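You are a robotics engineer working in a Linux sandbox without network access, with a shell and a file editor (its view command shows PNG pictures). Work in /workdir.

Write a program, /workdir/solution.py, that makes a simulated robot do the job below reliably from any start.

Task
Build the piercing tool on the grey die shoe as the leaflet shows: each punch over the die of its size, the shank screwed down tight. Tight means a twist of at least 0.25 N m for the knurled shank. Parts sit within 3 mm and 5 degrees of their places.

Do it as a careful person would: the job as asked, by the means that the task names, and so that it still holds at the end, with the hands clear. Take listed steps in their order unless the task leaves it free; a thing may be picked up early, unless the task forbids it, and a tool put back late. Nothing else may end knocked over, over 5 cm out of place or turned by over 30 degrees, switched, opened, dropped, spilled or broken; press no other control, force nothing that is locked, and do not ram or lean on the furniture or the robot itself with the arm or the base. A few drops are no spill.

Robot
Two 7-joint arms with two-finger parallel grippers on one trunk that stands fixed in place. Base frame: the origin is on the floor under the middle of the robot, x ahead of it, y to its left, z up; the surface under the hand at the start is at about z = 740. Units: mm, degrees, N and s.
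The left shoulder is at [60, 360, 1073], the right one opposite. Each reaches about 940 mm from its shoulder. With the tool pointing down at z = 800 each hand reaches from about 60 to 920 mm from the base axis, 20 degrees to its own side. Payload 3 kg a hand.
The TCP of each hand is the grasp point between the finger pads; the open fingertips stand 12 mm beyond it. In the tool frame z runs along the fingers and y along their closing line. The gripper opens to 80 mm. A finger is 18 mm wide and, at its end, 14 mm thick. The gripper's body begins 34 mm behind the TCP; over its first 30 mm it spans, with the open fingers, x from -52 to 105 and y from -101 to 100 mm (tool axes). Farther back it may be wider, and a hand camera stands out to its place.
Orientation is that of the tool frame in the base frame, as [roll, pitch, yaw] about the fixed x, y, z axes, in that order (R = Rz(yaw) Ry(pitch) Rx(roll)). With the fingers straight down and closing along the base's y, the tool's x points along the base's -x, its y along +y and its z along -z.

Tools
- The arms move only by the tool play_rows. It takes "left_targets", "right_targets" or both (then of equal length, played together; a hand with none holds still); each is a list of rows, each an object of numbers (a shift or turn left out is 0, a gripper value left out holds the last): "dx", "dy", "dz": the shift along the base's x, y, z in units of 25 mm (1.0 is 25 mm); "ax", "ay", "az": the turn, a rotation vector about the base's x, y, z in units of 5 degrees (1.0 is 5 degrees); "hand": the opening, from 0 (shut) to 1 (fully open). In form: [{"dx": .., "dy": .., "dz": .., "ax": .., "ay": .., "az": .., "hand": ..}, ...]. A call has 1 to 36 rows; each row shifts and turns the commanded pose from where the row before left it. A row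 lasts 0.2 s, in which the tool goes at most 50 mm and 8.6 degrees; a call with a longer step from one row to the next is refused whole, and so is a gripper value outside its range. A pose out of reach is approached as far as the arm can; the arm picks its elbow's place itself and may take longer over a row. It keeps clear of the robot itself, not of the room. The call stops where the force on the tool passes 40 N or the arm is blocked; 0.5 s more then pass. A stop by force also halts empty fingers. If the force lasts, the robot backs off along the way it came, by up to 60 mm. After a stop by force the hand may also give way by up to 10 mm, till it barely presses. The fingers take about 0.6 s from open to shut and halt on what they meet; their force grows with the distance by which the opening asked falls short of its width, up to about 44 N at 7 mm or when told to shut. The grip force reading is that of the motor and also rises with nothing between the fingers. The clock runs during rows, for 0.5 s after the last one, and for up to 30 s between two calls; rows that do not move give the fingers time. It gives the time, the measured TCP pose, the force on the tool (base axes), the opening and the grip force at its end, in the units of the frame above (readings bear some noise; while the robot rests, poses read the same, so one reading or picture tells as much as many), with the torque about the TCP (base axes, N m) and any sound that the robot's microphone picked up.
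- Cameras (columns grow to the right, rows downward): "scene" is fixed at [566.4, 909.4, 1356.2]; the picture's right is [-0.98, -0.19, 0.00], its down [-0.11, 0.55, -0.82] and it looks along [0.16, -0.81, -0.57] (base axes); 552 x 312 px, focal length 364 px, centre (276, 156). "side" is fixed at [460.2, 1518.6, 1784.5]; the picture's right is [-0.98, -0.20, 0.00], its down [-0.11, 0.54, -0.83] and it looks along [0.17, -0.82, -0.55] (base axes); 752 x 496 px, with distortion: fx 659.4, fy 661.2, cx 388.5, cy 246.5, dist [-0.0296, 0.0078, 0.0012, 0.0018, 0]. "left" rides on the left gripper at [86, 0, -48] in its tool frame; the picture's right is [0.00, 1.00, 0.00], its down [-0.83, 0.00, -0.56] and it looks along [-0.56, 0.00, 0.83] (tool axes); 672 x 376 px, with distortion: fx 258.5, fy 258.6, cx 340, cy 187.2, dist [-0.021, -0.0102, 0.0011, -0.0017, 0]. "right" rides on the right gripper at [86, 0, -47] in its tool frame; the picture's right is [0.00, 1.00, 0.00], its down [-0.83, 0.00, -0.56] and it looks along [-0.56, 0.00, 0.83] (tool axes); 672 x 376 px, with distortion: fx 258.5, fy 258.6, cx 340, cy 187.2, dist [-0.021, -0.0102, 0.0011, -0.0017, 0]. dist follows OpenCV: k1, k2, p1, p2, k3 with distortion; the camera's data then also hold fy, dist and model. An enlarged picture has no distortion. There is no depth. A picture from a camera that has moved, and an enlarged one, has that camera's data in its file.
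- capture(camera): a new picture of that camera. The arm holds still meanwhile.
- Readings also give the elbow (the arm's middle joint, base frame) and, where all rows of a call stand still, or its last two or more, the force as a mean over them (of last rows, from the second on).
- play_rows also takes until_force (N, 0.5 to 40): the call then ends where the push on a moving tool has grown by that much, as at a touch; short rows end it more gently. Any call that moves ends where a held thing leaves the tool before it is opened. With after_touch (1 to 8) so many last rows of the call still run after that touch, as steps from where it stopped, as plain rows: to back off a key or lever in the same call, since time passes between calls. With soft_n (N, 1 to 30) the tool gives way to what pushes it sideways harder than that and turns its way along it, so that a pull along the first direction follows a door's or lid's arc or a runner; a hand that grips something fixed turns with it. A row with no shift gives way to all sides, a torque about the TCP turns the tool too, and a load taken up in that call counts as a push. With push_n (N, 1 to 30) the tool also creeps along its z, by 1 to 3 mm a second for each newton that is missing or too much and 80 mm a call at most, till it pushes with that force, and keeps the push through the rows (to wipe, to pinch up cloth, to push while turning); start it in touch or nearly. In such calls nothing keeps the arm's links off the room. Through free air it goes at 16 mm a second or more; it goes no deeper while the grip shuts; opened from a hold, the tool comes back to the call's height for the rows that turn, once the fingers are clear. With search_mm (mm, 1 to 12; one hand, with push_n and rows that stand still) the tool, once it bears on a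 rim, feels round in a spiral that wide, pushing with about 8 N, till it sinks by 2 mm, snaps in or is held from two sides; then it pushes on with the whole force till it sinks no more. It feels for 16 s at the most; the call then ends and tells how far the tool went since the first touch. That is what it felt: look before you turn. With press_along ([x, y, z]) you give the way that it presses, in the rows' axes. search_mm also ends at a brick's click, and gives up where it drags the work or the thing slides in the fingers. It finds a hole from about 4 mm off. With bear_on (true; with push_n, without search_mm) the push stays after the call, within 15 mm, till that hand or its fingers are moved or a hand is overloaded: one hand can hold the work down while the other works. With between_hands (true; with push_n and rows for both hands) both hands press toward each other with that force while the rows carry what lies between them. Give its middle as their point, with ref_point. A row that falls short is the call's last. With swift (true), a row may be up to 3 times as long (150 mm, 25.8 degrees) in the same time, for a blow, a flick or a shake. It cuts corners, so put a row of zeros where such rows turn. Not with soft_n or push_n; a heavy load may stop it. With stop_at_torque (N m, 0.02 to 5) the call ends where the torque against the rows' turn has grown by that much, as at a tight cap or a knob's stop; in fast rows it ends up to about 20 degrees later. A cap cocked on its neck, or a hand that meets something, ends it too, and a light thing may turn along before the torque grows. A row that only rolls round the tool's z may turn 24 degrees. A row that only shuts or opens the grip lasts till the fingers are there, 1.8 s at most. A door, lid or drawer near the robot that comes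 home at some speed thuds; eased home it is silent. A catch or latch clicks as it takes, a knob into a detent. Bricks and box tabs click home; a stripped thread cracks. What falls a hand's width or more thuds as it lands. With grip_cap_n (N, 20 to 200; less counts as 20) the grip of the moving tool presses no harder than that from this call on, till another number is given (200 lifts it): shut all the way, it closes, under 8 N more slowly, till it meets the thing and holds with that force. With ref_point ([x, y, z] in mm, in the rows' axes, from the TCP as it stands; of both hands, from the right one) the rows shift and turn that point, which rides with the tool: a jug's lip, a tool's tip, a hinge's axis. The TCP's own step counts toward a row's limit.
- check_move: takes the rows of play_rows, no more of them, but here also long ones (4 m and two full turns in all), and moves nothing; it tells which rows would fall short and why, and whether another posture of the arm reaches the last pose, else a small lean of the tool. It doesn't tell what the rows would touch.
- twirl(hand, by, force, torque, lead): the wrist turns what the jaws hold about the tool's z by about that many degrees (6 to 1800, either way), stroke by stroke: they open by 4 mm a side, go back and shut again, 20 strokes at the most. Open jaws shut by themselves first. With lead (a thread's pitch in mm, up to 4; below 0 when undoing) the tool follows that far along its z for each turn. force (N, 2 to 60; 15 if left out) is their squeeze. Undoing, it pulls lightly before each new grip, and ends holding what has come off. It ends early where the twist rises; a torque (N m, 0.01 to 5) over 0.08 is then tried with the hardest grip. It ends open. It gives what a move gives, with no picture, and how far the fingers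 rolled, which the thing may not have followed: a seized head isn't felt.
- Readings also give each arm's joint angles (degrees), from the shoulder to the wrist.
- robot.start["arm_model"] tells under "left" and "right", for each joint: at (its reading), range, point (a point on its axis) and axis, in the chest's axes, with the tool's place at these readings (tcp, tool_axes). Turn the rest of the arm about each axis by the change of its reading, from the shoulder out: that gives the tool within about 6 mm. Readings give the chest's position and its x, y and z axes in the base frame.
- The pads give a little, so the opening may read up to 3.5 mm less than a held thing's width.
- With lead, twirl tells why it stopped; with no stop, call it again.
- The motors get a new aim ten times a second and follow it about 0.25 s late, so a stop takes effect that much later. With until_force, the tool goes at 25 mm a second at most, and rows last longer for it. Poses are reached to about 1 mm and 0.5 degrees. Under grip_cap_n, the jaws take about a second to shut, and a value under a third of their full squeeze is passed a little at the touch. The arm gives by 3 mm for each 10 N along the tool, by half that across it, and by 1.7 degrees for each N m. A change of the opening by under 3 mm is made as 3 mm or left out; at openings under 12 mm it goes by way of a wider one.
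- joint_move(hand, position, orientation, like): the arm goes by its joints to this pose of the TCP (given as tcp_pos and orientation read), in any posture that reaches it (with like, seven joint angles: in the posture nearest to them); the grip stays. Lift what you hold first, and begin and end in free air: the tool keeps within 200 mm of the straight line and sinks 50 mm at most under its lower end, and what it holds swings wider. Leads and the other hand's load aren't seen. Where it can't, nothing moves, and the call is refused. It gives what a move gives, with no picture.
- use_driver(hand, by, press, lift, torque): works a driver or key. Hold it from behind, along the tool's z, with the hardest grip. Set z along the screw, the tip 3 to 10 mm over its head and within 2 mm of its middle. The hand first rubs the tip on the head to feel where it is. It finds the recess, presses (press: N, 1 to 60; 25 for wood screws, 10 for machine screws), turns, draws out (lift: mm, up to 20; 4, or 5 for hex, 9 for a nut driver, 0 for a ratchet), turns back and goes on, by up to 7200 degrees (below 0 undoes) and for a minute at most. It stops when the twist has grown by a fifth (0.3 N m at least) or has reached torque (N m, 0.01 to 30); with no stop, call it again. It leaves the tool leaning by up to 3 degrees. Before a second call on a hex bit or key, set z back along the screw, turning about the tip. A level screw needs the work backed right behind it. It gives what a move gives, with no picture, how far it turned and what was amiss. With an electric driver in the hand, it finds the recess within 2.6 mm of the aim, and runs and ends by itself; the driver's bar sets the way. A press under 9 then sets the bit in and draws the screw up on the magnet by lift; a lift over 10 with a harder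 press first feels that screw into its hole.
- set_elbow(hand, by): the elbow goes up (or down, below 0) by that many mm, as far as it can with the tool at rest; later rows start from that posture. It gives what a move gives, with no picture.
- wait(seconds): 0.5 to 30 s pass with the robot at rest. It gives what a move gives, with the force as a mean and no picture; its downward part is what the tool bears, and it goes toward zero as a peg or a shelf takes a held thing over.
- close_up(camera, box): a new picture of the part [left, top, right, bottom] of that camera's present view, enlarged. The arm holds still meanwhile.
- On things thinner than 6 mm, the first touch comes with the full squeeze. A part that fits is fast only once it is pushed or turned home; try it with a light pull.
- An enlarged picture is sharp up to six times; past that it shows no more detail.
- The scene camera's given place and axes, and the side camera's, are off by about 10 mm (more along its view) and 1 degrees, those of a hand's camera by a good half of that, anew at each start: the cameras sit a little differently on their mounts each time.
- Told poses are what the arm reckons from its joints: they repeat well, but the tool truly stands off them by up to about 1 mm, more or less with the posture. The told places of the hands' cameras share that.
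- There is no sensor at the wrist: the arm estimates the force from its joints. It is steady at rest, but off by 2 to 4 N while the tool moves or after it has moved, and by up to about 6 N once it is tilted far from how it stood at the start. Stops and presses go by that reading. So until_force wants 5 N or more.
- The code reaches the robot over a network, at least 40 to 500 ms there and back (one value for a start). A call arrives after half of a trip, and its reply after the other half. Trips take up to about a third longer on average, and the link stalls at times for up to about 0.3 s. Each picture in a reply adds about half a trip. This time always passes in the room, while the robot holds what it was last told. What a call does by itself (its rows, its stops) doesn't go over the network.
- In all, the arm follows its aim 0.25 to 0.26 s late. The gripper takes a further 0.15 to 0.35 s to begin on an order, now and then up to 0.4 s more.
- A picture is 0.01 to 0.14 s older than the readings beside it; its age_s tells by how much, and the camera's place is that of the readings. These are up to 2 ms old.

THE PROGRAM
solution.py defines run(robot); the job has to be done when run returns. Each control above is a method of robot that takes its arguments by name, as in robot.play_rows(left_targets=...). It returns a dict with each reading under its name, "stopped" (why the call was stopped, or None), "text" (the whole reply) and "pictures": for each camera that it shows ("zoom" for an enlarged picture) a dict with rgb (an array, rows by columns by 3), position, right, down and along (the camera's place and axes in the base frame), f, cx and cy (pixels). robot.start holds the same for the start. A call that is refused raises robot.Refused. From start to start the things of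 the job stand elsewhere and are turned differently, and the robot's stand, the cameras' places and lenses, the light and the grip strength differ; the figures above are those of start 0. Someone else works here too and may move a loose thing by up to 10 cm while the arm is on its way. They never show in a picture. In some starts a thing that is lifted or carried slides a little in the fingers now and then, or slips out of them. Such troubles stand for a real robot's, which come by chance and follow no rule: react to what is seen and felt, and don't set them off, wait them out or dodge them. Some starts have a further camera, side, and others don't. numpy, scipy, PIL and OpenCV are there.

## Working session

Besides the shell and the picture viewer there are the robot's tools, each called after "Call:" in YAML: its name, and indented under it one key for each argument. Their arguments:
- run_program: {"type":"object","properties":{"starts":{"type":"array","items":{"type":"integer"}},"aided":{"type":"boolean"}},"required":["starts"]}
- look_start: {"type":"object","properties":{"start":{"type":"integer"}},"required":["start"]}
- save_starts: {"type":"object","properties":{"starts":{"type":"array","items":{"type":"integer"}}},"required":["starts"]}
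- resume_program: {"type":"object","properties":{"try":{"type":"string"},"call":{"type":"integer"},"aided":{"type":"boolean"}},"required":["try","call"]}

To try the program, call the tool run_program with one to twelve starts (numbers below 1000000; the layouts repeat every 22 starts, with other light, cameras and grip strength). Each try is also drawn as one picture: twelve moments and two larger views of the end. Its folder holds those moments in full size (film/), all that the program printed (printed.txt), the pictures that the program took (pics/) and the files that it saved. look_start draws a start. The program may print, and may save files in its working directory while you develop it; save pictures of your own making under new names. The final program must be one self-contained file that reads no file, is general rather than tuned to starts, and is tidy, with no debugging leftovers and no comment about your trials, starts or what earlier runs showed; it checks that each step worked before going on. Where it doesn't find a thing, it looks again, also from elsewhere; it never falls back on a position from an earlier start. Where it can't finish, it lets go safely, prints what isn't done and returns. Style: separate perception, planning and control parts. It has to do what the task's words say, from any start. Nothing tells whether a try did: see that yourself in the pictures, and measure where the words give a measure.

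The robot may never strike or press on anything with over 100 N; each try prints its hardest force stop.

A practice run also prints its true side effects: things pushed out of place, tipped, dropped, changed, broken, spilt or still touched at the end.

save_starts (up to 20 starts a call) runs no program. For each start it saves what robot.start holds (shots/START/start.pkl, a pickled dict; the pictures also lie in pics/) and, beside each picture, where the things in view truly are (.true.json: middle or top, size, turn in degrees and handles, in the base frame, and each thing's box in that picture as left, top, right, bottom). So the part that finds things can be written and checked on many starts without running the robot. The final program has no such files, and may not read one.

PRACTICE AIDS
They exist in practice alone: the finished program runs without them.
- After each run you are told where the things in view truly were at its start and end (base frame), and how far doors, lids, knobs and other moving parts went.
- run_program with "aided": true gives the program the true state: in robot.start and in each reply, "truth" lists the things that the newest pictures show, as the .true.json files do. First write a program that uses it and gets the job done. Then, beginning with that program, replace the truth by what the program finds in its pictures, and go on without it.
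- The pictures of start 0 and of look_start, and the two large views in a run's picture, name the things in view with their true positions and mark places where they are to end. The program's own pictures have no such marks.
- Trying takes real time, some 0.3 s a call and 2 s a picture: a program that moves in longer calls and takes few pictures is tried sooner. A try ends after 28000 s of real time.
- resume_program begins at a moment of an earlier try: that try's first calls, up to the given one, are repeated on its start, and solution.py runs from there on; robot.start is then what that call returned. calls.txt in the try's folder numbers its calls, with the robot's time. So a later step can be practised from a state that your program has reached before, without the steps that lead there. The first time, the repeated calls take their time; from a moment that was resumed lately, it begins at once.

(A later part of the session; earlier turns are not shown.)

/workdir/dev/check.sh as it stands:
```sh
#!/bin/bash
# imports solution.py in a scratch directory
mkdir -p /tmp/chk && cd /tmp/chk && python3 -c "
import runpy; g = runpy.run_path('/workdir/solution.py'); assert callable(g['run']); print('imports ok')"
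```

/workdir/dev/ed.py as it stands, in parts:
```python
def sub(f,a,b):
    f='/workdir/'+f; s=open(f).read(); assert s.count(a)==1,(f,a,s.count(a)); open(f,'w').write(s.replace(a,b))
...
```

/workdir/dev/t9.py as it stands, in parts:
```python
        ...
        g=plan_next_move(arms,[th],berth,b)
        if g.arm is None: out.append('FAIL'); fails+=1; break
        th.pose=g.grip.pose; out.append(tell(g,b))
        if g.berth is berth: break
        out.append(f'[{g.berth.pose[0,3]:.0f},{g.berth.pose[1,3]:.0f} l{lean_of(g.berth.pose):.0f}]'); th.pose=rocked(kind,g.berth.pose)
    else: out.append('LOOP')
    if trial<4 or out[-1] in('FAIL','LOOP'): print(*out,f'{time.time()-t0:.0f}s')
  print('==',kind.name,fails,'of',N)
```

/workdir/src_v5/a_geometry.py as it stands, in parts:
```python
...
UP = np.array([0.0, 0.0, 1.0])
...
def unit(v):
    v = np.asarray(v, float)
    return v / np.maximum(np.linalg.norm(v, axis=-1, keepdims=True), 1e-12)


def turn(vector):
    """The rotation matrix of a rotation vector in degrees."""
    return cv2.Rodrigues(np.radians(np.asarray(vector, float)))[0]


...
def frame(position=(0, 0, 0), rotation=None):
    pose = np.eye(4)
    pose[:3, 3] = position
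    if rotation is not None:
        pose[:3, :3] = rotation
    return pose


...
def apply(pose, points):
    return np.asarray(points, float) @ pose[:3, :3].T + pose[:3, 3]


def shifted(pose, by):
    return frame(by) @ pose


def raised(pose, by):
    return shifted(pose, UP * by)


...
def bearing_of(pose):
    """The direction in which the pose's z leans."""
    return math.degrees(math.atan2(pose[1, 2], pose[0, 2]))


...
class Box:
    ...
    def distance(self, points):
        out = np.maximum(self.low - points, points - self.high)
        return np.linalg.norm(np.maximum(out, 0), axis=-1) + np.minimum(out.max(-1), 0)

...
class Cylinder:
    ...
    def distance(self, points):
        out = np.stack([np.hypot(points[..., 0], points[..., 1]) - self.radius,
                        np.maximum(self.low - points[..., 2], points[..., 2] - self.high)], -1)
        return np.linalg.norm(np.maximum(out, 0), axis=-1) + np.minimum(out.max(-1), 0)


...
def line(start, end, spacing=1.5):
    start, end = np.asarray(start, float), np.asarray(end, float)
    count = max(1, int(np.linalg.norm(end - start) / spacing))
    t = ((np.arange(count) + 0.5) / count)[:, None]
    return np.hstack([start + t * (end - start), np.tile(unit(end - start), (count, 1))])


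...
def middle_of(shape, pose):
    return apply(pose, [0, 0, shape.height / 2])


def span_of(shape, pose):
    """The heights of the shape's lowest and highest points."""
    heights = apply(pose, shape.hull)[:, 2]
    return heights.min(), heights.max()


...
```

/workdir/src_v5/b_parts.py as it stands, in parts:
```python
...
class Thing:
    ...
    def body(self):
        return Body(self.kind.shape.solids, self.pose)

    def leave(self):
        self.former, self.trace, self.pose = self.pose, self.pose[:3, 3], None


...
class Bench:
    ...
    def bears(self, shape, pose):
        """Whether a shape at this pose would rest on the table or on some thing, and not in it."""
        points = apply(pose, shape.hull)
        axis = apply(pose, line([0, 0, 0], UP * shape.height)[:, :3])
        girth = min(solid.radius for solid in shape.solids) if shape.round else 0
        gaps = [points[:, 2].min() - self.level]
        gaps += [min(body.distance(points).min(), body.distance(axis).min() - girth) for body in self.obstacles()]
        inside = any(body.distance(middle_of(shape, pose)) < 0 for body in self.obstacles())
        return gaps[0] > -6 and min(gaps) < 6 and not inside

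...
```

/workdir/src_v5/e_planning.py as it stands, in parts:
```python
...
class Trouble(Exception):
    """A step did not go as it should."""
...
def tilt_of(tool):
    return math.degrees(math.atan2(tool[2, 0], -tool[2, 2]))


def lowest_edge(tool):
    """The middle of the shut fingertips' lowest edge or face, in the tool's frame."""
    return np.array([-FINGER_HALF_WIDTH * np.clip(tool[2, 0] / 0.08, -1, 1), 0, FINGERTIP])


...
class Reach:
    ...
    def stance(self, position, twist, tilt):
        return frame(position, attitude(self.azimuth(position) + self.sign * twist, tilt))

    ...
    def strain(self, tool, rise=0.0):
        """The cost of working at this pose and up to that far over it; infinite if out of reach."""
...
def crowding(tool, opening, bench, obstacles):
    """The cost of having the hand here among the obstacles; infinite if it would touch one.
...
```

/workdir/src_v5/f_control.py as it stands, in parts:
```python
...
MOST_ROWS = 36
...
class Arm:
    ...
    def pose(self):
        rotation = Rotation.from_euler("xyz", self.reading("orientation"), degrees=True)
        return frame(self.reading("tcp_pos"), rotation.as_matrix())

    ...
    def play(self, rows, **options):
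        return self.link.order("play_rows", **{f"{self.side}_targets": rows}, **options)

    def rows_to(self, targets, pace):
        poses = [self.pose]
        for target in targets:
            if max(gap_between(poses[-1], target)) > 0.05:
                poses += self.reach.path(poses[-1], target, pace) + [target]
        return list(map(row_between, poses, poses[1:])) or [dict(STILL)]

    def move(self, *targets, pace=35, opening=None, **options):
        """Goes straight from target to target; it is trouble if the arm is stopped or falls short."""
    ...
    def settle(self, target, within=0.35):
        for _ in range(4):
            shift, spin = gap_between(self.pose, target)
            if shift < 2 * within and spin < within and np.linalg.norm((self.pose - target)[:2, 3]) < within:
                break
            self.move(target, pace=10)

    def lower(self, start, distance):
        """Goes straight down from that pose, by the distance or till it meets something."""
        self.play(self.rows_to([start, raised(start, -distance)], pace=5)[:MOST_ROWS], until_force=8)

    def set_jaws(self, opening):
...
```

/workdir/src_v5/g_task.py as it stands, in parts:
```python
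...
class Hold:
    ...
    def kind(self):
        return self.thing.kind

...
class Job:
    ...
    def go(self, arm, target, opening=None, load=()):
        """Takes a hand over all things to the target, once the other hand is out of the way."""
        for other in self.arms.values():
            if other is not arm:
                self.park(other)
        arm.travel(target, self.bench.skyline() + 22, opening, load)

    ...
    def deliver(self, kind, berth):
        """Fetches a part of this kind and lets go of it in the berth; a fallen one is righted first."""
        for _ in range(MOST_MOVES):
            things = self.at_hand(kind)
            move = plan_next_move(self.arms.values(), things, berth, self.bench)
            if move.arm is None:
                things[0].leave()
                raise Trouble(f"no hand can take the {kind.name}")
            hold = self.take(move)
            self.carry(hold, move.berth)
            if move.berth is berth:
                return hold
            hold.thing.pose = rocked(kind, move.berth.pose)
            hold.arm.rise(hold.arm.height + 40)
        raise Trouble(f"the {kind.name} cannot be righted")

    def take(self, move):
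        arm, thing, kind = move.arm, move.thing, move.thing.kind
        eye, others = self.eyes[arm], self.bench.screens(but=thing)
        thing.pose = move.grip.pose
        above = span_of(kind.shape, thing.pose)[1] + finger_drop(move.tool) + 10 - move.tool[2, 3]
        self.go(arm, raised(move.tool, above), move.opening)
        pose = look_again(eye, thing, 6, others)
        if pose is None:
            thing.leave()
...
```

Call:
run_program:
  starts: [66,71,79,80,81,82,83,84,85,88,89,122]

```text
start 66: the program ran to its end; ended at 933 s after 511 calls; force stops 0; side effects: none; picture: runs/053_start66/film.png
truly, at the start (base frame, mm): stripper plate middle [631.0, 409.0, 747.0], turned -70.0 degrees; top plate middle [730.0, 270.0, 748.0], turned -89.0 degrees; guide pillar middle [820.0, -60.0, 790.0], turned -90.0 degrees; small die button middle [712.0, 111.0, 748.0], turned -68.0 degrees; blue die spring middle [838.0, 308.0, 756.0], turned -67.0 degrees; small punch middle [820.0, -160.0, 777.0], turned -90.0 degrees; guide pillar middle [820.0, -110.0, 790.0], turned -90.0 degrees; large die button middle [723.0, -19.0, 748.0], turned -93.0 degrees; blue die spring middle [852.0, 361.0, 756.0], turned -76.0 degrees; large punch middle [820.0, -210.0, 777.0], turned -90.0 degrees; knurled shank middle [700.0, -180.0, 772.0], turned -90.0 degrees
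truly, at the end (base frame, mm): stripper plate middle [790.0, 130.0, 773.0], turned -91.0 degrees; top plate middle [790.0, 130.0, 820.0], turned -92.0 degrees; guide pillar middle [791.0, 180.0, 792.0], turned -70.0 degrees; small die button middle [790.0, 145.0, 758.0], turned -67.0 degrees; blue die spring middle [789.0, 80.0, 796.0], turned -125.0 degrees; small punch middle [791.0, 145.0, 804.0], turned 146.0 degrees; guide pillar middle [789.0, 80.0, 792.0], turned -77.0 degrees; large die button middle [790.0, 115.0, 758.0], turned -80.0 degrees; blue die spring middle [791.0, 180.0, 796.0], turned -98.0 degrees; large punch middle [789.0, 115.0, 804.0], turned -74.0 degrees; knurled shank middle [790.0, 130.0, 847.0], turned -21.0 degrees
Trying again to fit the large die button: the large die button is not where it was.
Trying again to fit the small punch: the right arm was stopped: stopped in row 4 (right hand): the held thing left the tool; the commanded pose is now the measured one.
Trying again to fit the shank: the left arm was stopped: stopped in row 5 (left hand): the held thing left the tool; the commanded pose is now the measured one.
The shank is tightened with 0.57 N m.
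The piercing tool is built and its shank is tight.

start 71: the program ran to its end; ended at 847 s after 453 calls; force stops 0; side effects: none; picture: runs/053_start71/film.png
truly, at the start (base frame, mm): stripper plate middle [675.0, 410.0, 747.0], turned -80.0 degrees; top plate middle [702.0, 250.0, 748.0], turned -57.0 degrees; guide pillar middle [820.0, -60.0, 790.0], turned -90.0 degrees; small die button middle [613.0, -23.0, 748.0], turned -102.0 degrees; blue die spring middle [827.0, 318.0, 756.0], turned -75.0 degrees; small punch middle [820.0, -160.0, 777.0], turned -90.0 degrees; guide pillar middle [820.0, -110.0, 790.0], turned -90.0 degrees; large die button middle [585.0, 22.0, 748.0], turned -96.0 degrees; blue die spring middle [750.0, 441.0, 756.0], turned -112.0 degrees; large punch middle [820.0, -210.0, 777.0], turned -90.0 degrees; knurled shank middle [700.0, -180.0, 772.0], turned -90.0 degrees
truly, at the end (base frame, mm): stripper plate middle [790.0, 129.0, 773.0], turned -91.0 degrees; top plate middle [790.0, 129.0, 820.0], turned -92.0 degrees; guide pillar middle [791.0, 179.0, 792.0], turned -60.0 degrees; small die button middle [790.0, 145.0, 758.0], turned -68.0 degrees; blue die spring middle [791.0, 179.0, 796.0], turned -97.0 degrees; small punch middle [791.0, 145.0, 804.0], turned -58.0 degrees; guide pillar middle [789.0, 79.0, 792.0], turned -72.0 degrees; large die button middle [790.0, 115.0, 758.0], turned -69.0 degrees; blue die spring middle [789.0, 79.0, 796.0], turned -143.0 degrees; large punch middle [789.0, 114.0, 804.0], turned -81.0 degrees; knurled shank middle [790.0, 129.0, 847.0], turned -28.0 degrees
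The shank is tightened with 0.44 N m.
The piercing tool is built and its shank is tight.

start 79: the program ran to its end; ended at 943 s after 534 calls; force stops 0; side effects: none; picture: runs/053_start79/film.png
truly, at the start (base frame, mm): stripper plate middle [624.0, 299.0, 747.0], turned -110.0 degrees; top plate middle [785.0, 361.0, 748.0], turned -96.0 degrees; guide pillar middle [820.0, -60.0, 790.0], turned -90.0 degrees; small die button middle [648.0, -4.0, 748.0], turned -118.0 degrees; blue die spring middle [852.0, 229.0, 756.0], turned -72.0 degrees; small punch middle [820.0, -160.0, 777.0], turned -90.0 degrees; guide pillar middle [820.0, -110.0, 790.0], turned -90.0 degrees; large die button middle [738.0, 26.0, 748.0], turned -72.0 degrees; blue die spring middle [853.0, 412.0, 756.0], turned -59.0 degrees; large punch middle [820.0, -210.0, 777.0], turned -90.0 degrees; knurled shank middle [700.0, -180.0, 772.0], turned -90.0 degrees
truly, at the end (base frame, mm): stripper plate middle [790.0, 129.0, 773.0], turned -91.0 degrees; top plate middle [790.0, 130.0, 820.0], turned -91.0 degrees; guide pillar middle [791.0, 180.0, 792.0], turned -73.0 degrees; small die button middle [790.0, 145.0, 758.0], turned -104.0 degrees; blue die spring middle [789.0, 80.0, 796.0], turned -71.0 degrees; small punch middle [791.0, 145.0, 804.0], turned -63.0 degrees; guide pillar middle [789.0, 80.0, 792.0], turned -78.0 degrees; large die button middle [790.0, 115.0, 758.0], turned -104.0 degrees; blue die spring middle [791.0, 180.0, 796.0], turned -170.0 degrees; large punch middle [790.0, 114.0, 804.0], turned -74.0 degrees; knurled shank middle [790.0, 129.0, 847.0], turned -28.0 degrees
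Trying again to fit the die spring: the left arm was stopped: stopped in row 5 (left hand): the held thing left the tool; the commanded pose is now the measured one.
Trying again to fit the die spring: the die spring is not where it was.
Trying again to fit the die spring: the left arm was stopped: stopped in row 4 (left hand): the held thing left the tool; the commanded pose is now the measured one.
Trying again to fit the top plate: the left arm was stopped: stopped in row 9 (left hand): the held thing left the tool; the commanded pose is now the measured one.
The shank is tightened with 0.51 N m.
The piercing tool is built and its shank is tight.

start 80: the program ran to its end; ended at 894 s after 447 calls; force stops 0; side effects: none; picture: runs/053_start80/film.png
truly, at the start (base frame, mm): stripper plate middle [646.0, 268.0, 747.0], turned -62.0 degrees; top plate middle [753.0, 298.0, 748.0], turned -101.0 degrees; guide pillar middle [820.0, -60.0, 790.0], turned -90.0 degrees; small die button middle [613.0, 5.0, 748.0], turned -91.0 degrees; blue die spring middle [856.0, 345.0, 756.0], turned -80.0 degrees; small punch middle [820.0, -160.0, 777.0], turned -90.0 degrees; guide pillar middle [820.0, -110.0, 790.0], turned -90.0 degrees; large die button middle [745.0, -30.0, 748.0], turned -76.0 degrees; blue die spring middle [769.0, 433.0, 756.0], turned -115.0 degrees; large punch middle [820.0, -210.0, 777.0], turned -90.0 degrees; knurled shank middle [700.0, -180.0, 772.0], turned -90.0 degrees
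truly, at the end (base frame, mm): stripper plate middle [790.0, 130.0, 773.0], turned -91.0 degrees; top plate middle [790.0, 130.0, 820.0], turned -92.0 degrees; guide pillar middle [791.0, 180.0, 792.0], turned -75.0 degrees; small die button middle [790.0, 145.0, 758.0], turned -77.0 degrees; blue die spring middle [791.0, 180.0, 796.0], turned -91.0 degrees; small punch middle [791.0, 145.0, 804.0], turned -59.0 degrees; guide pillar middle [789.0, 80.0, 792.0], turned -78.0 degrees; large die button middle [790.0, 115.0, 758.0], turned -66.0 degrees; blue die spring middle [789.0, 80.0, 796.0], turned -143.0 degrees; large punch middle [789.0, 115.0, 804.0], turned -77.0 degrees; knurled shank middle [790.0, 130.0, 847.0], turned -30.0 degrees
The shank is tightened with 0.45 N m.
The piercing tool is built and its shank is tight.

start 81: the program ran to its end; ended at 762 s after 433 calls; force stops 0; side effects: none; picture: runs/053_start81/film.png
truly, at the start (base frame, mm): stripper plate middle [633.0, 329.0, 747.0], turned -121.0 degrees; top plate middle [778.0, 377.0, 748.0], turned -68.0 degrees; guide pillar middle [820.0, -60.0, 790.0], turned -90.0 degrees; small die button middle [695.0, 64.0, 748.0], turned -107.0 degrees; blue die spring middle [788.0, 267.0, 756.0], turned -119.0 degrees; small punch middle [820.0, -160.0, 777.0], turned -90.0 degrees; guide pillar middle [820.0, -110.0, 790.0], turned -90.0 degrees; large die button middle [611.0, 33.0, 748.0], turned -65.0 degrees; blue die spring middle [862.0, 372.0, 756.0], turned -103.0 degrees; large punch middle [820.0, -210.0, 777.0], turned -90.0 degrees; knurled shank middle [700.0, -180.0, 772.0], turned -90.0 degrees
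truly, at the end (base frame, mm): stripper plate middle [790.0, 130.0, 773.0], turned -91.0 degrees; top plate middle [790.0, 130.0, 820.0], turned -92.0 degrees; guide pillar middle [791.0, 180.0, 792.0], turned -74.0 degrees; small die button middle [790.0, 145.0, 758.0], turned -101.0 degrees; blue die spring middle [789.0, 80.0, 796.0], turned -74.0 degrees; small punch middle [791.0, 145.0, 804.0], turned -59.0 degrees; guide pillar middle [789.0, 80.0, 792.0], turned -78.0 degrees; large die button middle [790.0, 115.0, 758.0], turned -54.0 degrees; blue die spring middle [791.0, 180.0, 796.0], turned -113.0 degrees; large punch middle [789.0, 115.0, 804.0], turned -75.0 degrees; knurled shank middle [790.0, 130.0, 847.0], turned -29.0 degrees; leaflet middle [1001.0, 260.0, 873.0], turned -89.0 degrees
The shank is tightened with 0.51 N m.
The piercing tool is built and its shank is tight.

start 82: the program ran to its end; ended at 741 s after 434 calls; force stops 0; side effects: none; picture: runs/053_start82/film.png
truly, at the start (base frame, mm): stripper plate middle [629.0, 318.0, 747.0], turned -65.0 degrees; top plate middle [754.0, 403.0, 748.0], turned -103.0 degrees; guide pillar middle [820.0, -60.0, 790.0], turned -90.0 degrees; small die button middle [780.0, -44.0, 748.0], turned -112.0 degrees; blue die spring middle [821.0, 280.0, 756.0], turned -104.0 degrees; small punch middle [820.0, -160.0, 777.0], turned -90.0 degrees; guide pillar middle [820.0, -110.0, 790.0], turned -90.0 degrees; large die button middle [723.0, -17.0, 748.0], turned -120.0 degrees; blue die spring middle [832.0, 439.0, 756.0], turned -99.0 degrees; large punch middle [820.0, -210.0, 777.0], turned -90.0 degrees; knurled shank middle [700.0, -180.0, 772.0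], turned -90.0 degrees
truly, at the end (base frame, mm): stripper plate middle [790.0, 130.0, 773.0], turned -91.0 degrees; top plate middle [790.0, 130.0, 820.0], turned -92.0 degrees; guide pillar middle [791.0, 180.0, 792.0], turned -74.0 degrees; small die button middle [790.0, 145.0, 758.0], turned -133.0 degrees; blue die spring middle [791.0, 180.0, 796.0], turned -139.0 degrees; small punch middle [791.0, 145.0, 804.0], turned -59.0 degrees; guide pillar middle [789.0, 80.0, 792.0], turned -77.0 degrees; large die button middle [790.0, 115.0, 758.0], turned -110.0 degrees; blue die spring middle [789.0, 80.0, 796.0], turned -125.0 degrees; large punch middle [789.0, 115.0, 804.0], turned -75.0 degrees; knurled shank middle [790.0, 130.0, 847.0], turned -28.0 degrees
The shank is tightened with 0.68 N m.
The piercing tool is built and its shank is tight.

start 83: the program ran to its end; ended at 971 s after 467 calls; force stops 0; side effects: none; picture: runs/053_start83/film.png
truly, at the start (base frame, mm): stripper plate middle [644.0, 282.0, 747.0], turned -86.0 degrees; top plate middle [725.0, 292.0, 748.0], turned -91.0 degrees; guide pillar middle [820.0, -60.0, 790.0], turned -90.0 degrees; small die button middle [703.0, 36.0, 748.0], turned -62.0 degrees; blue die spring middle [789.0, 327.0, 756.0], turned -72.0 degrees; small punch middle [820.0, -160.0, 777.0], turned -90.0 degrees; guide pillar middle [820.0, -110.0, 790.0], turned -90.0 degrees; large die button middle [749.0, 25.0, 748.0], turned -56.0 degrees; blue die spring middle [815.0, 449.0, 756.0], turned -117.0 degrees; large punch middle [820.0, -210.0, 777.0], turned -90.0 degrees; knurled shank middle [700.0, -180.0, 772.0], turned -90.0 degrees
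truly, at the end (base frame, mm): stripper plate middle [790.0, 130.0, 773.0], turned -91.0 degrees; top plate middle [790.0, 130.0, 820.0], turned -92.0 degrees; guide pillar middle [791.0, 180.0, 792.0], turned -70.0 degrees; small die button middle [790.0, 145.0, 758.0], turned -53.0 degrees; blue die spring middle [791.0, 180.0, 796.0], turned -123.0 degrees; small punch middle [791.0, 145.0, 804.0], turned -66.0 degrees; guide pillar middle [789.0, 80.0, 792.0], turned -76.0 degrees; large die button middle [790.0, 115.0, 758.0], turned 33.0 degrees; blue die spring middle [789.0, 80.0, 796.0], turned -145.0 degrees; large punch middle [789.0, 115.0, 804.0], turned -78.0 degrees; knurled shank middle [790.0, 130.0, 847.0], turned -24.0 degrees
Trying again to fit the die spring: the left arm was stopped: stopped in row 5 (left hand): the held thing left the tool; the commanded pose is now the measured one.
The shank is tightened with 0.55 N m.
The piercing tool is built and its shank is tight.

start 84: the program ran to its end; ended at 776 s after 438 calls; force stops 0; side effects: none; picture: runs/053_start84/film.png
truly, at the start (base frame, mm): stripper plate middle [617.0, 267.0, 747.0], turned -80.0 degrees; top plate middle [729.0, 308.0, 748.0], turned -57.0 degrees; guide pillar middle [820.0, -60.0, 790.0], turned -90.0 degrees; small die button middle [604.0, 86.0, 748.0], turned -128.0 degrees; blue die spring middle [842.0, 348.0, 756.0], turned -120.0 degrees; small punch middle [820.0, -160.0, 777.0], turned -90.0 degrees; guide pillar middle [820.0, -110.0, 790.0], turned -90.0 degrees; large die button middle [578.0, -64.0, 748.0], turned -86.0 degrees; blue die spring middle [863.0, 418.0, 756.0], turned -110.0 degrees; large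 punch middle [820.0, -210.0, 777.0], turned -90.0 degrees; knurled shank middle [700.0, -180.0, 772.0], turned -90.0 degrees
truly, at the end (base frame, mm): stripper plate middle [790.0, 130.0, 773.0], turned -91.0 degrees; top plate middle [790.0, 130.0, 820.0], turned -92.0 degrees; guide pillar middle [791.0, 180.0, 792.0], turned -73.0 degrees; small die button middle [790.0, 145.0, 758.0], turned -111.0 degrees; blue die spring middle [789.0, 80.0, 796.0], turned -161.0 degrees; small punch middle [791.0, 145.0, 804.0], turned -58.0 degrees; guide pillar middle [789.0, 80.0, 792.0], turned -81.0 degrees; large die button middle [790.0, 115.0, 758.0], turned -67.0 degrees; blue die spring middle [791.0, 180.0, 796.0], turned -126.0 degrees; large punch middle [789.0, 115.0, 804.0], turned -81.0 degrees; knurled shank middle [790.0, 130.0, 847.0], turned -30.0 degrees
The shank is tightened with 0.63 N m.
The piercing tool is built and its shank is tight.

start 85: the program ran to its end; ended at 846 s after 446 calls; force stops 0; side effects: none; picture: runs/053_start85/film.png
truly, at the start (base frame, mm): stripper plate middle [652.0, 419.0, 747.0], turned -77.0 degrees; top plate middle [734.0, 298.0, 748.0], turned -89.0 degrees; guide pillar middle [820.0, -60.0, 790.0], turned -90.0 degrees; small die button middle [710.0, -36.0, 748.0], turned -85.0 degrees; blue die spring middle [827.0, 226.0, 756.0], turned -117.0 degrees; small punch middle [820.0, -160.0, 777.0], turned -90.0 degrees; guide pillar middle [820.0, -110.0, 790.0], turned -90.0 degrees; large die button middle [640.0, -83.0, 748.0], turned -84.0 degrees; blue die spring middle [814.0, 301.0, 756.0], turned -76.0 degrees; large punch middle [820.0, -210.0, 777.0], turned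 -90.0 degrees; knurled shank middle [700.0, -180.0, 772.0], turned -90.0 degrees
truly, at the end (base frame, mm): stripper plate middle [790.0, 129.0, 773.0], turned -91.0 degrees; top plate middle [790.0, 130.0, 820.0], turned -92.0 degrees; guide pillar middle [791.0, 179.0, 792.0], turned -65.0 degrees; small die button middle [790.0, 145.0, 758.0], turned -65.0 degrees; blue die spring middle [791.0, 179.0, 796.0], turned -169.0 degrees; small punch middle [791.0, 145.0, 804.0], turned -72.0 degrees; guide pillar middle [789.0, 79.0, 792.0], turned -76.0 degrees; large die button middle [790.0, 115.0, 758.0], turned -67.0 degrees; blue die spring middle [789.0, 79.0, 796.0], turned -64.0 degrees; large punch middle [789.0, 114.0, 804.0], turned -82.0 degrees; knurled shank middle [790.0, 129.0, 847.0], turned -28.0 degrees
The shank is tightened with 0.50 N m.
The piercing tool is built and its shank is tight.

start 88: the program ran to its end; ended at 770 s after 439 calls; force stops 0; side effects: none; picture: runs/053_start88/film.png
truly, at the start (base frame, mm): stripper plate middle [631.0, 409.0, 747.0], turned -70.0 degrees; top plate middle [730.0, 269.0, 748.0], turned -89.0 degrees; guide pillar middle [820.0, -60.0, 790.0], turned -90.0 degrees; small die button middle [712.0, 110.0, 748.0], turned -68.0 degrees; blue die spring middle [838.0, 308.0, 756.0], turned -67.0 degrees; small punch middle [820.0, -160.0, 777.0], turned -90.0 degrees; guide pillar middle [820.0, -110.0, 790.0], turned -90.0 degrees; large die button middle [723.0, -19.0, 748.0], turned -93.0 degrees; blue die spring middle [853.0, 361.0, 756.0], turned -76.0 degrees; large punch middle [820.0, -210.0, 777.0], turned -90.0 degrees; knurled shank middle [700.0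, -180.0, 772.0], turned -90.0 degrees
truly, at the end (base frame, mm): stripper plate middle [790.0, 130.0, 773.0], turned -91.0 degrees; top plate middle [790.0, 130.0, 820.0], turned -91.0 degrees; guide pillar middle [791.0, 180.0, 792.0], turned -76.0 degrees; small die button middle [790.0, 145.0, 758.0], turned -67.0 degrees; blue die spring middle [789.0, 80.0, 796.0], turned -125.0 degrees; small punch middle [790.0, 145.0, 804.0], turned -66.0 degrees; guide pillar middle [789.0, 80.0, 792.0], turned -79.0 degrees; large die button middle [790.0, 115.0, 758.0], turned -83.0 degrees; blue die spring middle [791.0, 180.0, 796.0], turned -88.0 degrees; large punch middle [789.0, 115.0, 804.0], turned -76.0 degrees; knurled shank middle [790.0, 130.0, 847.0], turned -41.0 degrees
The shank is tightened with 0.76 N m.
The piercing tool is built and its shank is tight.

start 89: the program ran to its end; ended at 864 s after 510 calls; force stops 0; side effects: none; picture: runs/053_start89/film.png
truly, at the start (base frame, mm): stripper plate middle [617.0, 305.0, 747.0], turned -89.0 degrees; top plate middle [690.0, 331.0, 748.0], turned -88.0 degrees; guide pillar middle [820.0, -60.0, 790.0], turned -90.0 degrees; small die button middle [627.0, -33.0, 748.0], turned -118.0 degrees; blue die spring middle [742.0, 226.0, 756.0], turned -111.0 degrees; small punch middle [820.0, -160.0, 777.0], turned -90.0 degrees; guide pillar middle [820.0, -110.0, 790.0], turned -90.0 degrees; large die button middle [676.0, 32.0, 748.0], turned -117.0 degrees; blue die spring middle [856.0, 270.0, 756.0], turned -112.0 degrees; large punch middle [820.0, -210.0, 777.0], turned -90.0 degrees; knurled shank middle [700.0, -180.0, 772.0], turned -90.0 degrees
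truly, at the end (base frame, mm): stripper plate middle [790.0, 130.0, 773.0], turned -91.0 degrees; top plate middle [790.0, 130.0, 820.0], turned -92.0 degrees; guide pillar middle [791.0, 180.0, 792.0], turned -72.0 degrees; small die button middle [790.0, 145.0, 758.0], turned -80.0 degrees; blue die spring middle [789.0, 80.0, 796.0], turned -90.0 degrees; small punch middle [791.0, 145.0, 804.0], turned -72.0 degrees; guide pillar middle [789.0, 80.0, 792.0], turned -79.0 degrees; large die button middle [790.0, 115.0, 758.0], turned -108.0 degrees; blue die spring middle [791.0, 180.0, 796.0], turned -146.0 degrees; large punch middle [789.0, 115.0, 804.0], turned -81.0 degrees; knurled shank middle [790.0, 130.0, 847.0], turned -33.0 degrees
Trying again to fit the large die button: the left arm was stopped: stopped in row 5 (left hand): the held thing left the tool; the commanded pose is now the measured one.
Trying again to fit the small die button: the left arm was stopped: stopped in row 7 (left hand): the held thing left the tool; the commanded pose is now the measured one.
Trying again to fit the small die button: the small die button is not where it was.
The shank is tightened with 0.61 N m.
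The piercing tool is built and its shank is tight.

start 122: the program ran to its end; ended at 846 s after 479 calls; force stops 0; side effects: none; picture: runs/053_start122/film.png
truly, at the start (base frame, mm): stripper plate middle [648.0, 278.0, 747.0], turned -79.0 degrees; top plate middle [754.0, 203.0, 748.0], turned -77.0 degrees; guide pillar middle [820.0, -160.0, 790.0], turned -90.0 degrees; small die button middle [635.0, -11.0, 748.0], turned -123.0 degrees; blue die spring middle [843.0, 183.0, 756.0], turned -64.0 degrees; small punch middle [820.0, -260.0, 777.0], turned -90.0 degrees; guide pillar middle [820.0, -210.0, 790.0], turned -90.0 degrees; large die button middle [644.0, -57.0, 748.0], turned -110.0 degrees; blue die spring middle [921.0, 219.0, 756.0], turned -70.0 degrees; large punch middle [820.0, -310.0, 777.0], turned -90.0 degrees; knurled shank middle [700.0, -280.0, 772.0], turned -90.0 degrees
truly, at the end (base frame, mm): stripper plate middle [790.0, 29.0, 773.0], turned -91.0 degrees; top plate middle [790.0, 30.0, 820.0], turned -92.0 degrees; guide pillar middle [789.0, -20.0, 792.0], turned -76.0 degrees; small die button middle [790.0, 45.0, 758.0], turned -122.0 degrees; blue die spring middle [791.0, 79.0, 796.0], turned -179.0 degrees; small punch middle [791.0, 45.0, 804.0], turned -59.0 degrees; guide pillar middle [791.0, 80.0, 792.0], turned -74.0 degrees; large die button middle [790.0, 15.0, 758.0], turned -103.0 degrees; blue die spring middle [789.0, -21.0, 796.0], turned -62.0 degrees; large punch middle [790.0, 14.0, 804.0], turned -46.0 degrees; knurled shank middle [790.0, 30.0, 847.0], turned -79.0 degrees
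Trying again to fit the die spring: the left arm was stopped: stopped in row 5 (left hand): the held thing left the tool; the commanded pose is now the measured one.
Trying again to fit the die spring: the die spring is not where it was.
The shank is tightened with 0.54 N m.
The piercing tool is built and its shank is tight.
```

```bash
cd /workdir; cat runs/{035,045,047,053}_*/log.txt | grep "^Trying" | sed -E 's/Trying again to fit the ([a-z ]+):.*(held thing left|not where it was|changed by|fell short|slipped out|did not close).*/\1: \2/' | cut -c1-90 | sort | uniq -c | sort -rn; for s in 66 79 89 122 83; do echo == $s; grep -E "RECOVER|STOPOVER|^Trying|PLAN.*lean [1-9]" runs/053_start$s/log.txt | cut -c1-150; done
```

```text
     10 die spring: held thing left
      7 die spring: changed by
      7 Trying again to fit the guide pillar: the guide pillar is nowhere to be seen.
      3 top plate: held thing left
      3 small die button: held thing left
      3 shank: held thing left
      3 large die button: held thing left
      2 stripper plate: not where it was
      2 stripper plate: held thing left
      2 small die button: not where it was
      2 large die button: not where it was
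      2 die spring: not where it was
      1 small punch: held thing left
      1 guide pillar: held thing left
      1 guide pillar: fell short
== 66
Trying again to fit the large die button: the large die button is not where it was.
 185.9 #109 RECOVER large die button 0.00 [716.38  71.5  748.07] b0 l0
Trying again to fit the small punch: the right arm was stopped: stopped in row 4 (right hand): the held thing left the tool; the commanded pose is now
 622.4 #360 RECOVER small punch 0.00 [ 740.07 -209.77  745.51] b45 l88
 622.4 #360 PLAN small punch right cost 100 twist -31 tilt 0 at [ 761.63 -188.24  753.57] w13 lean 88 STOPOVER [ 743.75 -410.42  744.08] lean 88
 656.2 #376 PLAN small punch right cost 38 twist -165 tilt 44 at [ 683.33 -391.07  756.45] w13 lean 88 
Trying again to fit the shank: the left arm was stopped: stopped in row 5 (left hand): the held thing left the tool; the commanded pose is now the mea
 747.8 #419 RECOVER shank 0.00 [ 701.25 -180.3   772.07] b-110 l0
== 79
Trying again to fit the die spring: the left arm was stopped: stopped in row 5 (left hand): the held thing left the tool; the commanded pose is now th
 463.3 #277 RECOVER die spring 0.00 [810.04 384.08 770.41] b171 l89
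Trying again to fit the die spring: the die spring is not where it was.
 488.4 #287 RECOVER die spring 0.00 [894.29 150.41 756.13] b178 l0
 521.3 #307 PLAN die spring left cost 103 twist -11 tilt 0 at [806.09 384.69 770.45] w28.5 lean 89 STOPOVER [665.02 492.58 754.33] lean 90
Trying again to fit the die spring: the left arm was stopped: stopped in row 4 (left hand): the held thing left the tool; the commanded pose is now th
 551.5 #326 RECOVER die spring 0.00 [864.9  387.49 756.13] b-173 l0
Trying again to fit the top plate: the left arm was stopped: stopped in row 9 (left hand): the held thing left the tool; the commanded pose is now the
 619.6 #364 RECOVER top plate 0.00 [793.06 273.44 757.04] b85 l8
 619.6 #364 PLAN top plate left cost 17 twist -85 tilt -8 at [793.15 274.5  764.97] w52 lean 8 
== 89
Trying again to fit the large die button: the left arm was stopped: stopped in row 5 (left hand): the held thing left the tool; the commanded pose is 
 163.7 #104 RECOVER large die button 0.00 [675.99  31.08 747.7 ] b-107 l0
Trying again to fit the small die button: the left arm was stopped: stopped in row 7 (left hand): the held thing left the tool; the commanded pose is 
 243.4 #158 RECOVER small die button 0.00 [647.52  17.12 748.7 ] b148 l90
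 243.4 #158 PLAN small die button left cost 79 twist -182 tilt 44 at [644.14  19.25 756.09] w18 lean 90 STOPOVER [648.94 484.49 743.7 ] lean 30
Trying again to fit the small die button: the small die button is not where it was.
 265.7 #168 RECOVER small die button 0.00 [647.57  17.11 748.7 ] b148 l90
 265.7 #168 PLAN small die button left cost 79 twist -182 tilt 44 at [644.18  19.24 756.09] w18 lean 90 STOPOVER [648.94 484.49 743.7 ] lean 30
== 122
Trying again to fit the die spring: the left arm was stopped: stopped in row 5 (left hand): the held thing left the tool; the commanded pose is now th
 402.1 #237 RECOVER die spring 0.00 [777.86 306.3  753.73] b116 l90
 438.7 #258 PLAN die spring left cost 95 twist -60 tilt -20 at [776.08 309.88 755.38] w28.5 lean 90 STOPOVER [693.33 394.27 746.63] lean 30
Trying again to fit the die spring: the die spring is not where it was.
 491.0 #287 RECOVER die spring 0.00 [708.71 394.72 755.53] b18 l0
== 83
Trying again to fit the die spring: the left arm was stopped: stopped in row 5 (left hand): the held thing left the tool; the commanded pose is now th
 539.3 #268 RECOVER die spring 0.00 [868.83 319.94 755.61] b-174 l0
```

```bash
cd /workdir && (timeout 560 python3 dev/t9.py 1 40 0 1 10 | grep -E "FAIL|LOOP|==" | cut -c1-150 > /tmp/a.txt &  timeout 560 python3 dev/t9.py 2 40 5 6 | grep -E "FAIL|LOOP|==" | cut -c1-150 > /tmp/b.txt; wait); cat /tmp/a.txt /tmp/b.txt
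```

```text
large die button [749.  45.] b-111 l90: FAIL 4s
== large die button 1 of 40
small die button [815. -17.] b-75 l90: FAIL 2s
small die button [734.  69.] b59 l90: FAIL 4s
== small die button 2 of 40
shank [ 754. -148.] b127 l116: FAIL 1s
shank [ 745. -208.] b-129 l116: FAIL 1s
shank [ 775. -238.] b-46 l116: FAIL 1s
shank [ 740. -133.] b156 l116: FAIL 1s
shank [ 784. -181.] b14 l180: FAIL 3s
== shank 5 of 40
die spring [876. 163.] b31 l90: FAIL 1s
die spring [878. 139.] b27 l90: FAIL 1s
== die spring 2 of 40
die spring [885. 166.] b-128 l90: FAIL 0s
== die spring 1 of 40
```

```bash
cd /workdir && cat dev/drop.sh dev/drops.py; (timeout 500 python3 dev/t9.py 1 25 2 3 | grep -E "FAIL|LOOP|==" | cut -c1-110 > /tmp/a.txt &  timeout 500 python3 dev/t9.py 2 25 8 9 | grep -E "FAIL|LOOP|==" | cut -c1-110 > /tmp/b.txt; wait); cat /tmp/a.txt /tmp/b.txt
```

```text
#!/bin/bash
# dev/drop.sh SEED COUNT "steps"
cd /workdir; cat src/*.py dev/debug.py dev/drops.py > solution.py; echo "SEED, COUNT, STEPS = $1, $2, [$3]" >> solution.py; dev/check.sh


# ---- practice drops (development only)
_carry, _play, _run2 = Job.carry, Arm.play, run
def _carry2(self, hold, berth):
    step = 12 - len(self.to_do)
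    if step in DBG['drops']:
        DBG['drops'].remove(step); rng = DBG['rng']; arm = hold.arm
        arm.rise(arm.height + rng.uniform(18, 36), pace=7)
        arm.move(nudged(arm.pose, np.r_[rng.normal(0, 3, 2), 0, rng.normal(0, 3 if hold.kind.stand else 14 if hold.kind.shape.round else 2, 3)], arm.pose[:3, 3]))
        d = rng.normal(0, 0.45, 2) - [0.2, 0]
        arm.play([{'hand': (arm.width + 8) / 80, 'dx': float(d[0]), 'dy': float(d[1]), 'dz': 0.05}] * 3 + [{'dz': 1.0}] * 2 + [STILL] * 3)
        print('PRACTICE DROP', self.to_do[0]); hold.thing.trace = arm.pose[:3, 3]
        raise Trouble('dropped')
    _carry(self, hold, berth)
Job.carry = _carry2
def run(robot):
    rng = DBG['rng'] = np.random.default_rng(int(abs(sum(robot.start['left_tcp_pos'])) * 10) + SEED)
    DBG['drops'] = set(int(i) for i in rng.choice(STEPS, COUNT, replace=False))
    _run2(robot)
guide pillar [861. -40.] b-62 l90: FAIL 1s
guide pillar [878. -15.] b-14 l90: FAIL 1s
guide pillar [830.  35.] b-136 l90: FAIL 1s
guide pillar [808. -12.] b38 l90: FAIL 1s
guide pillar [ 850. -105.] b-164 l90: FAIL 2s
guide pillar [779. -78.] b83 l90: FAIL 2s
guide pillar [850.  29.] b-87 l90: FAIL 1s
guide pillar [857. -86.] b-91 l90: FAIL 1s
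guide pillar [875. -17.] b172 l90: FAIL 1s
guide pillar [ 904. -104.] b-81 l90: FAIL 1s
guide pillar [ 788. -111.] b94 l90: FAIL 2s
guide pillar [902. -87.] b-142 l90: FAIL 1s
guide pillar [848. -22.] b-77 l90: FAIL 1s
guide pillar [885. -60.] b144 l90: FAIL 1s
== guide pillar 14 of 25
guide pillar [ 779. -118.] b102 l90: FAIL 2s
guide pillar [ 762. -147.] b50 l90: FAIL 1s
guide pillar [889.  -7.] b-98 l90: FAIL 1s
guide pillar [ 865. -109.] b81 l90: FAIL 1s
guide pillar [777. -76.] b-88 l90: FAIL 2s
guide pillar [ 875. -161.] b63 l90: FAIL 1s
guide pillar [ 900. -102.] b129 l90: FAIL 1s
guide pillar [905. -79.] b-31 l90: FAIL 1s
guide pillar [ 756. -177.] b59 l90: FAIL 1s
guide pillar [ 860. -121.] b103 l90: FAIL 1s
guide pillar [782. -89.] b78 l90: FAIL 1s
guide pillar [ 903. -120.] b-75 l90: FAIL 1s
guide pillar [ 896. -195.] b107 l90: FAIL 1s
== guide pillar 13 of 25
large punch [ 901. -159.] b68 l88: FAIL 1s
large punch [ 869. -177.] b-128 l88: FAIL 1s
large punch [ 769. -229.] b-39 l88: FAIL 2s
large punch [ 861. -181.] b75 l88: FAIL 1s
large punch [ 773. -166.] b-119 l88: FAIL 2s
large punch [ 898. -223.] b130 l88: FAIL 1s
large punch [ 871. -174.] b-61 l88: FAIL 1s
== large punch 7 of 25
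small punch [ 904. -122.] b108 l88: FAIL 1s
small punch [ 786. -181.] b-99 l88: FAIL 1s
small punch [ 854. -164.] b-79 l88: FAIL 1s
small punch [ 864. -169.] b-114 l88: FAIL 1s
== small punch 4 of 25
```

```bash
cd /workdir && cat > /tmp/e4.py <<'EOF'
exec(open('/workdir/dev/ed.py').read())
f='src/e_planning.py'
s=open(f).read().rstrip('\n')+'''


def ways_out(arms, thing, bench):
    """The shifts by which a fallen part can slide or roll, those toward free room and easy reach first."""
    shape, obstacles = thing.kind.shape, bench.obstacles(but=thing)
    points = apply(thing.pose, np.vstack([shape.hull, axis_of(shape)]))

    def room(shift):
        return min(body.distance(points + shift).min() for body in obstacles)

    def cost(shift):
        place = middle_of(shape, thing.pose) + shift
        spare = max(arm.reach.spare(arm.reach.stance(place, 0, 0)) for arm in arms)
        return max(0, 60 - room(shift)) + max(0, 40 - spare) + 0.1 * np.linalg.norm(shift)

    def passable(shift):
        x, y, _ = middle_of(shape, thing.pose) + shift
        return room(shift) > min(room(0), 0) - 2 and (x > 640 or shift[0] > 0) and (abs(y) < 450 or y * shift[1] < 0)

    found = []
    for angle in range(0, 360, 15):
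        step = turn(UP * (bearing_of(thing.pose) + angle)) @ [10, 0, 0]
        shifts = list(itertools.takewhile(passable, (count * step for count in range(1, 23))))[3:]
        found += [(cost(shift) + 0.8 * min(angle % 90, -angle % 90), shift) for shift in shifts[::2]]
    return [shift for _, shift in sorted(found, key=lambda option: option[0])]


def plan_shove(arms, thing, bench):
    """The arm, and the poses between which its shut fingertips push a part out of its corner."""
    shape, obstacles = thing.kind.shape, bench.obstacles(but=thing)
    foot = middle_of(shape, thing.pose) * [1, 1, 0] + UP * (span_of(shape, thing.pose)[0] + 2.5)
    for shift in ways_out(arms, thing, bench)[:60]:
        trail = foot - np.arange(90, 0, -2)[:, None] * unit(shift)
        behind = trail[np.argmax(thing.body.distance(trail + 6 * UP) < 23)]
        for tilt, twist, arm in itertools.product((0, 16, 28, 40), (-180, -150, 0, -90), arms):
            start = arm.reach.stance(behind, twist, tilt)
            start = start @ frame(-lowest_edge(start))
            way = [shifted(start, part * (shift + 10 * unit(shift))) for part in np.linspace(0, 1, 9)]
            if (all(arm.reach.strain(tool, 60) < 30 for tool in way) and crowding(start, 0, bench, [thing.body]) < 60
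                    and all(crowding(tool, 0, bench, obstacles) < 30 for tool in way)):
                return arm, start, way[-1]
    return None
\n\n'''
open(f,'w').write(s)
f='src/a_geometry.py'
sub(f,'''def span_of(''','''def axis_of(shape):
    return line([0, 0, 0], UP * shape.height)[:, :3]


def span_of(''')
sub('src/b_parts.py','''        points = apply(pose, shape.hull)
        axis = apply(pose, line([0, 0, 0], UP * shape.height)[:, :3])
''','''        points, axis = apply(pose, shape.hull), apply(pose, axis_of(shape))
''')
f='src/g_task.py'
sub(f,'''            if move.arm is None:
                things[0].leave()
                raise Trouble(f"no hand can take the {kind.name}")
''','''            if move.arm is None:
                self.shove(things[0])
                continue
''')
sub(f,'''    def take(self, move):''','''    def shove(self, thing):
        """Pushes a part that no hand can take toward a place where one can."""
        plan = plan_shove(self.arms.values(), thing, self.bench)
        thing.leave()
        if plan is None:
            raise Trouble(f"no hand can get at the {thing.kind.name}")
        arm, start, end = plan
        self.go(arm, raised(start, 50), opening=0)
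        arm.move(start, pace=5, until_force=14)
        arm.settle(start)
        arm.grope(end)
        thing.trace = arm.pose[:3, 3]

    def take(self, move):''')
f='src/f_control.py'
sub(f,'''    def lower(self, start, distance):
        """Goes straight down from that pose, by the distance or till it meets something."""
        self.play(self.rows_to([start, raised(start, -distance)], pace=5)[:MOST_ROWS], until_force=8)
''','''    def grope(self, *targets, pace=7):
        """Goes slowly from target to target, till it meets something."""
        self.play(self.rows_to(targets, pace)[:MOST_ROWS], until_force=8)

    def lower(self, start, distance):
        self.grope(start, raised(start, -distance), pace=5)
''')
sub('dev/t9.py',"        if g.arm is None: out.append('FAIL'); fails+=1; break\n","""        if g.arm is None:
            t1=time.time(); p=plan_shove(arms,th,b)
            if p is None: out+=[f'{time.time()-t1:.0f}s','FAIL']; fails+=1; break
            d=(p[2]-p[1])[:3,3]; th.pose=shifted(th.pose,d-10*unit(d)); out.append(f'SHOVE {p[0].side[0]} t{tilt_of(p[1]):.0f} {d[:2].round()} {time.time()-t1:.0f}s'); continue
""")
sub('dev/t9.py',"trial<4 or","'SHOVE' in str(out) or")
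EOF
python3 /tmp/e4.py; (timeout 560 python3 dev/t9.py 1 25 2 3 | cut -c1-140 > /tmp/a.txt &  timeout 560 python3 dev/t9.py 2 25 8 9 | cut -c1-140 > /tmp/b.txt; wait); cat /tmp/a.txt /tmp/b.txt
```

```text
guide pillar [861. -40.] b-62 l90: 1s FAIL 2s
guide pillar [878. -15.] b-14 l90: 1s FAIL 2s
guide pillar [830.  35.] b-136 l90: SHOVE l t16 [36. 35.] 1s 2s FAIL 4s
guide pillar [808. -12.] b38 l90: 2s FAIL 4s
guide pillar [ 850. -105.] b-164 l90: SHOVE r t40 [ 48. -12.] 1s r173 t28>28 -179>-166 w16+14 [752,-515 l90] r22 t44>-46 -165>1 w16+14 6s
guide pillar [779. -78.] b83 l90: SHOVE r t0 [  7. -49.] 4s 3s FAIL 9s
guide pillar [850.  29.] b-87 l90: 1s FAIL 2s
guide pillar [857. -86.] b-91 l90: 2s FAIL 2s
guide pillar [875. -17.] b172 l90: 1s FAIL 2s
guide pillar [ 904. -104.] b-81 l90: 1s FAIL 2s
guide pillar [ 788. -111.] b94 l90: 3s FAIL 4s
guide pillar [902. -87.] b-142 l90: 1s FAIL 2s
guide pillar [848. -22.] b-77 l90: 1s FAIL 2s
guide pillar [885. -60.] b144 l90: 1s FAIL 2s
== guide pillar 13 of 25
guide pillar [ 779. -118.] b102 l90: SHOVE r t0 [ -3. -50.] 2s SHOVE r t16 [ 14. -68.] 2s 3s FAIL 16s
guide pillar [ 762. -147.] b50 l90: SHOVE r t40 [ -9. -49.] 1s 2s FAIL 6s
guide pillar [889.  -7.] b-98 l90: 1s FAIL 2s
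guide pillar [ 865. -109.] b81 l90: 2s FAIL 2s
guide pillar [777. -76.] b-88 l90: SHOVE l t16 [  2. -50.] 2s SHOVE r t0 [  2. -50.] 1s SHOVE r t16 [  2. -70.] 2s SHOVE r t0 [-2. 50.] 2s S
guide pillar [ 875. -161.] b63 l90: 1s FAIL 2s
guide pillar [ 900. -102.] b129 l90: 1s FAIL 2s
guide pillar [905. -79.] b-31 l90: 1s FAIL 2s
guide pillar [ 756. -177.] b59 l90: SHOVE r t0 [ 1. 50.] 2s r154 t12>12 -40>-165 w16+10 [714,-465 l90] r22 t44>-46 -165>1 w16+14 6s
guide pillar [ 860. -121.] b103 l90: SHOVE r t28 [ -2. -50.] 1s 2s FAIL 4s
guide pillar [782. -89.] b78 l90: SHOVE r t0 [  4. -70.] 2s 3s FAIL 7s
guide pillar [ 903. -120.] b-75 l90: 1s FAIL 2s
guide pillar [ 896. -195.] b107 l90: 1s FAIL 2s
== guide pillar 11 of 25
large punch [ 901. -159.] b68 l88: 1s FAIL 2s
large punch [ 869. -177.] b-128 l88: 1s FAIL 2s
large punch [ 769. -229.] b-39 l88: SHOVE r t0 [-14. -89.] 1s r97 t0>0 -139>15 w17+14 [740,-509 l88] r31 t44>-44 -165>-17 w17+14 5s
large punch [ 861. -181.] b75 l88: 2s FAIL 3s
large punch [ 773. -166.] b-119 l88: 4s FAIL 5s
large punch [ 898. -223.] b130 l88: SHOVE r t28 [ 15. -89.] 1s r153 t44>44 -125>-166 w12+14 [744,-410 l88] r31 t44>-44 -165>-17 w17+14 4s
large punch [ 871. -174.] b-61 l88: SHOVE r t16 [-12.  49.] 1s 2s FAIL 5s
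== large punch 5 of 25
small punch [ 904. -122.] b108 l88: 1s FAIL 2s
small punch [ 786. -181.] b-99 l88: 2s FAIL 4s
small punch [ 854. -164.] b-79 l88: SHOVE r t16 [ -4. -50.] 1s 1s FAIL 4s
small punch [ 864. -169.] b-114 l88: SHOVE r t16 [  15. -149.] 1s r117 t28>-2 -152>-75 w66+14 [744,-410 l88] r38 t44>-44 -165>-15 w13+14 4s
== small punch 3 of 25
```

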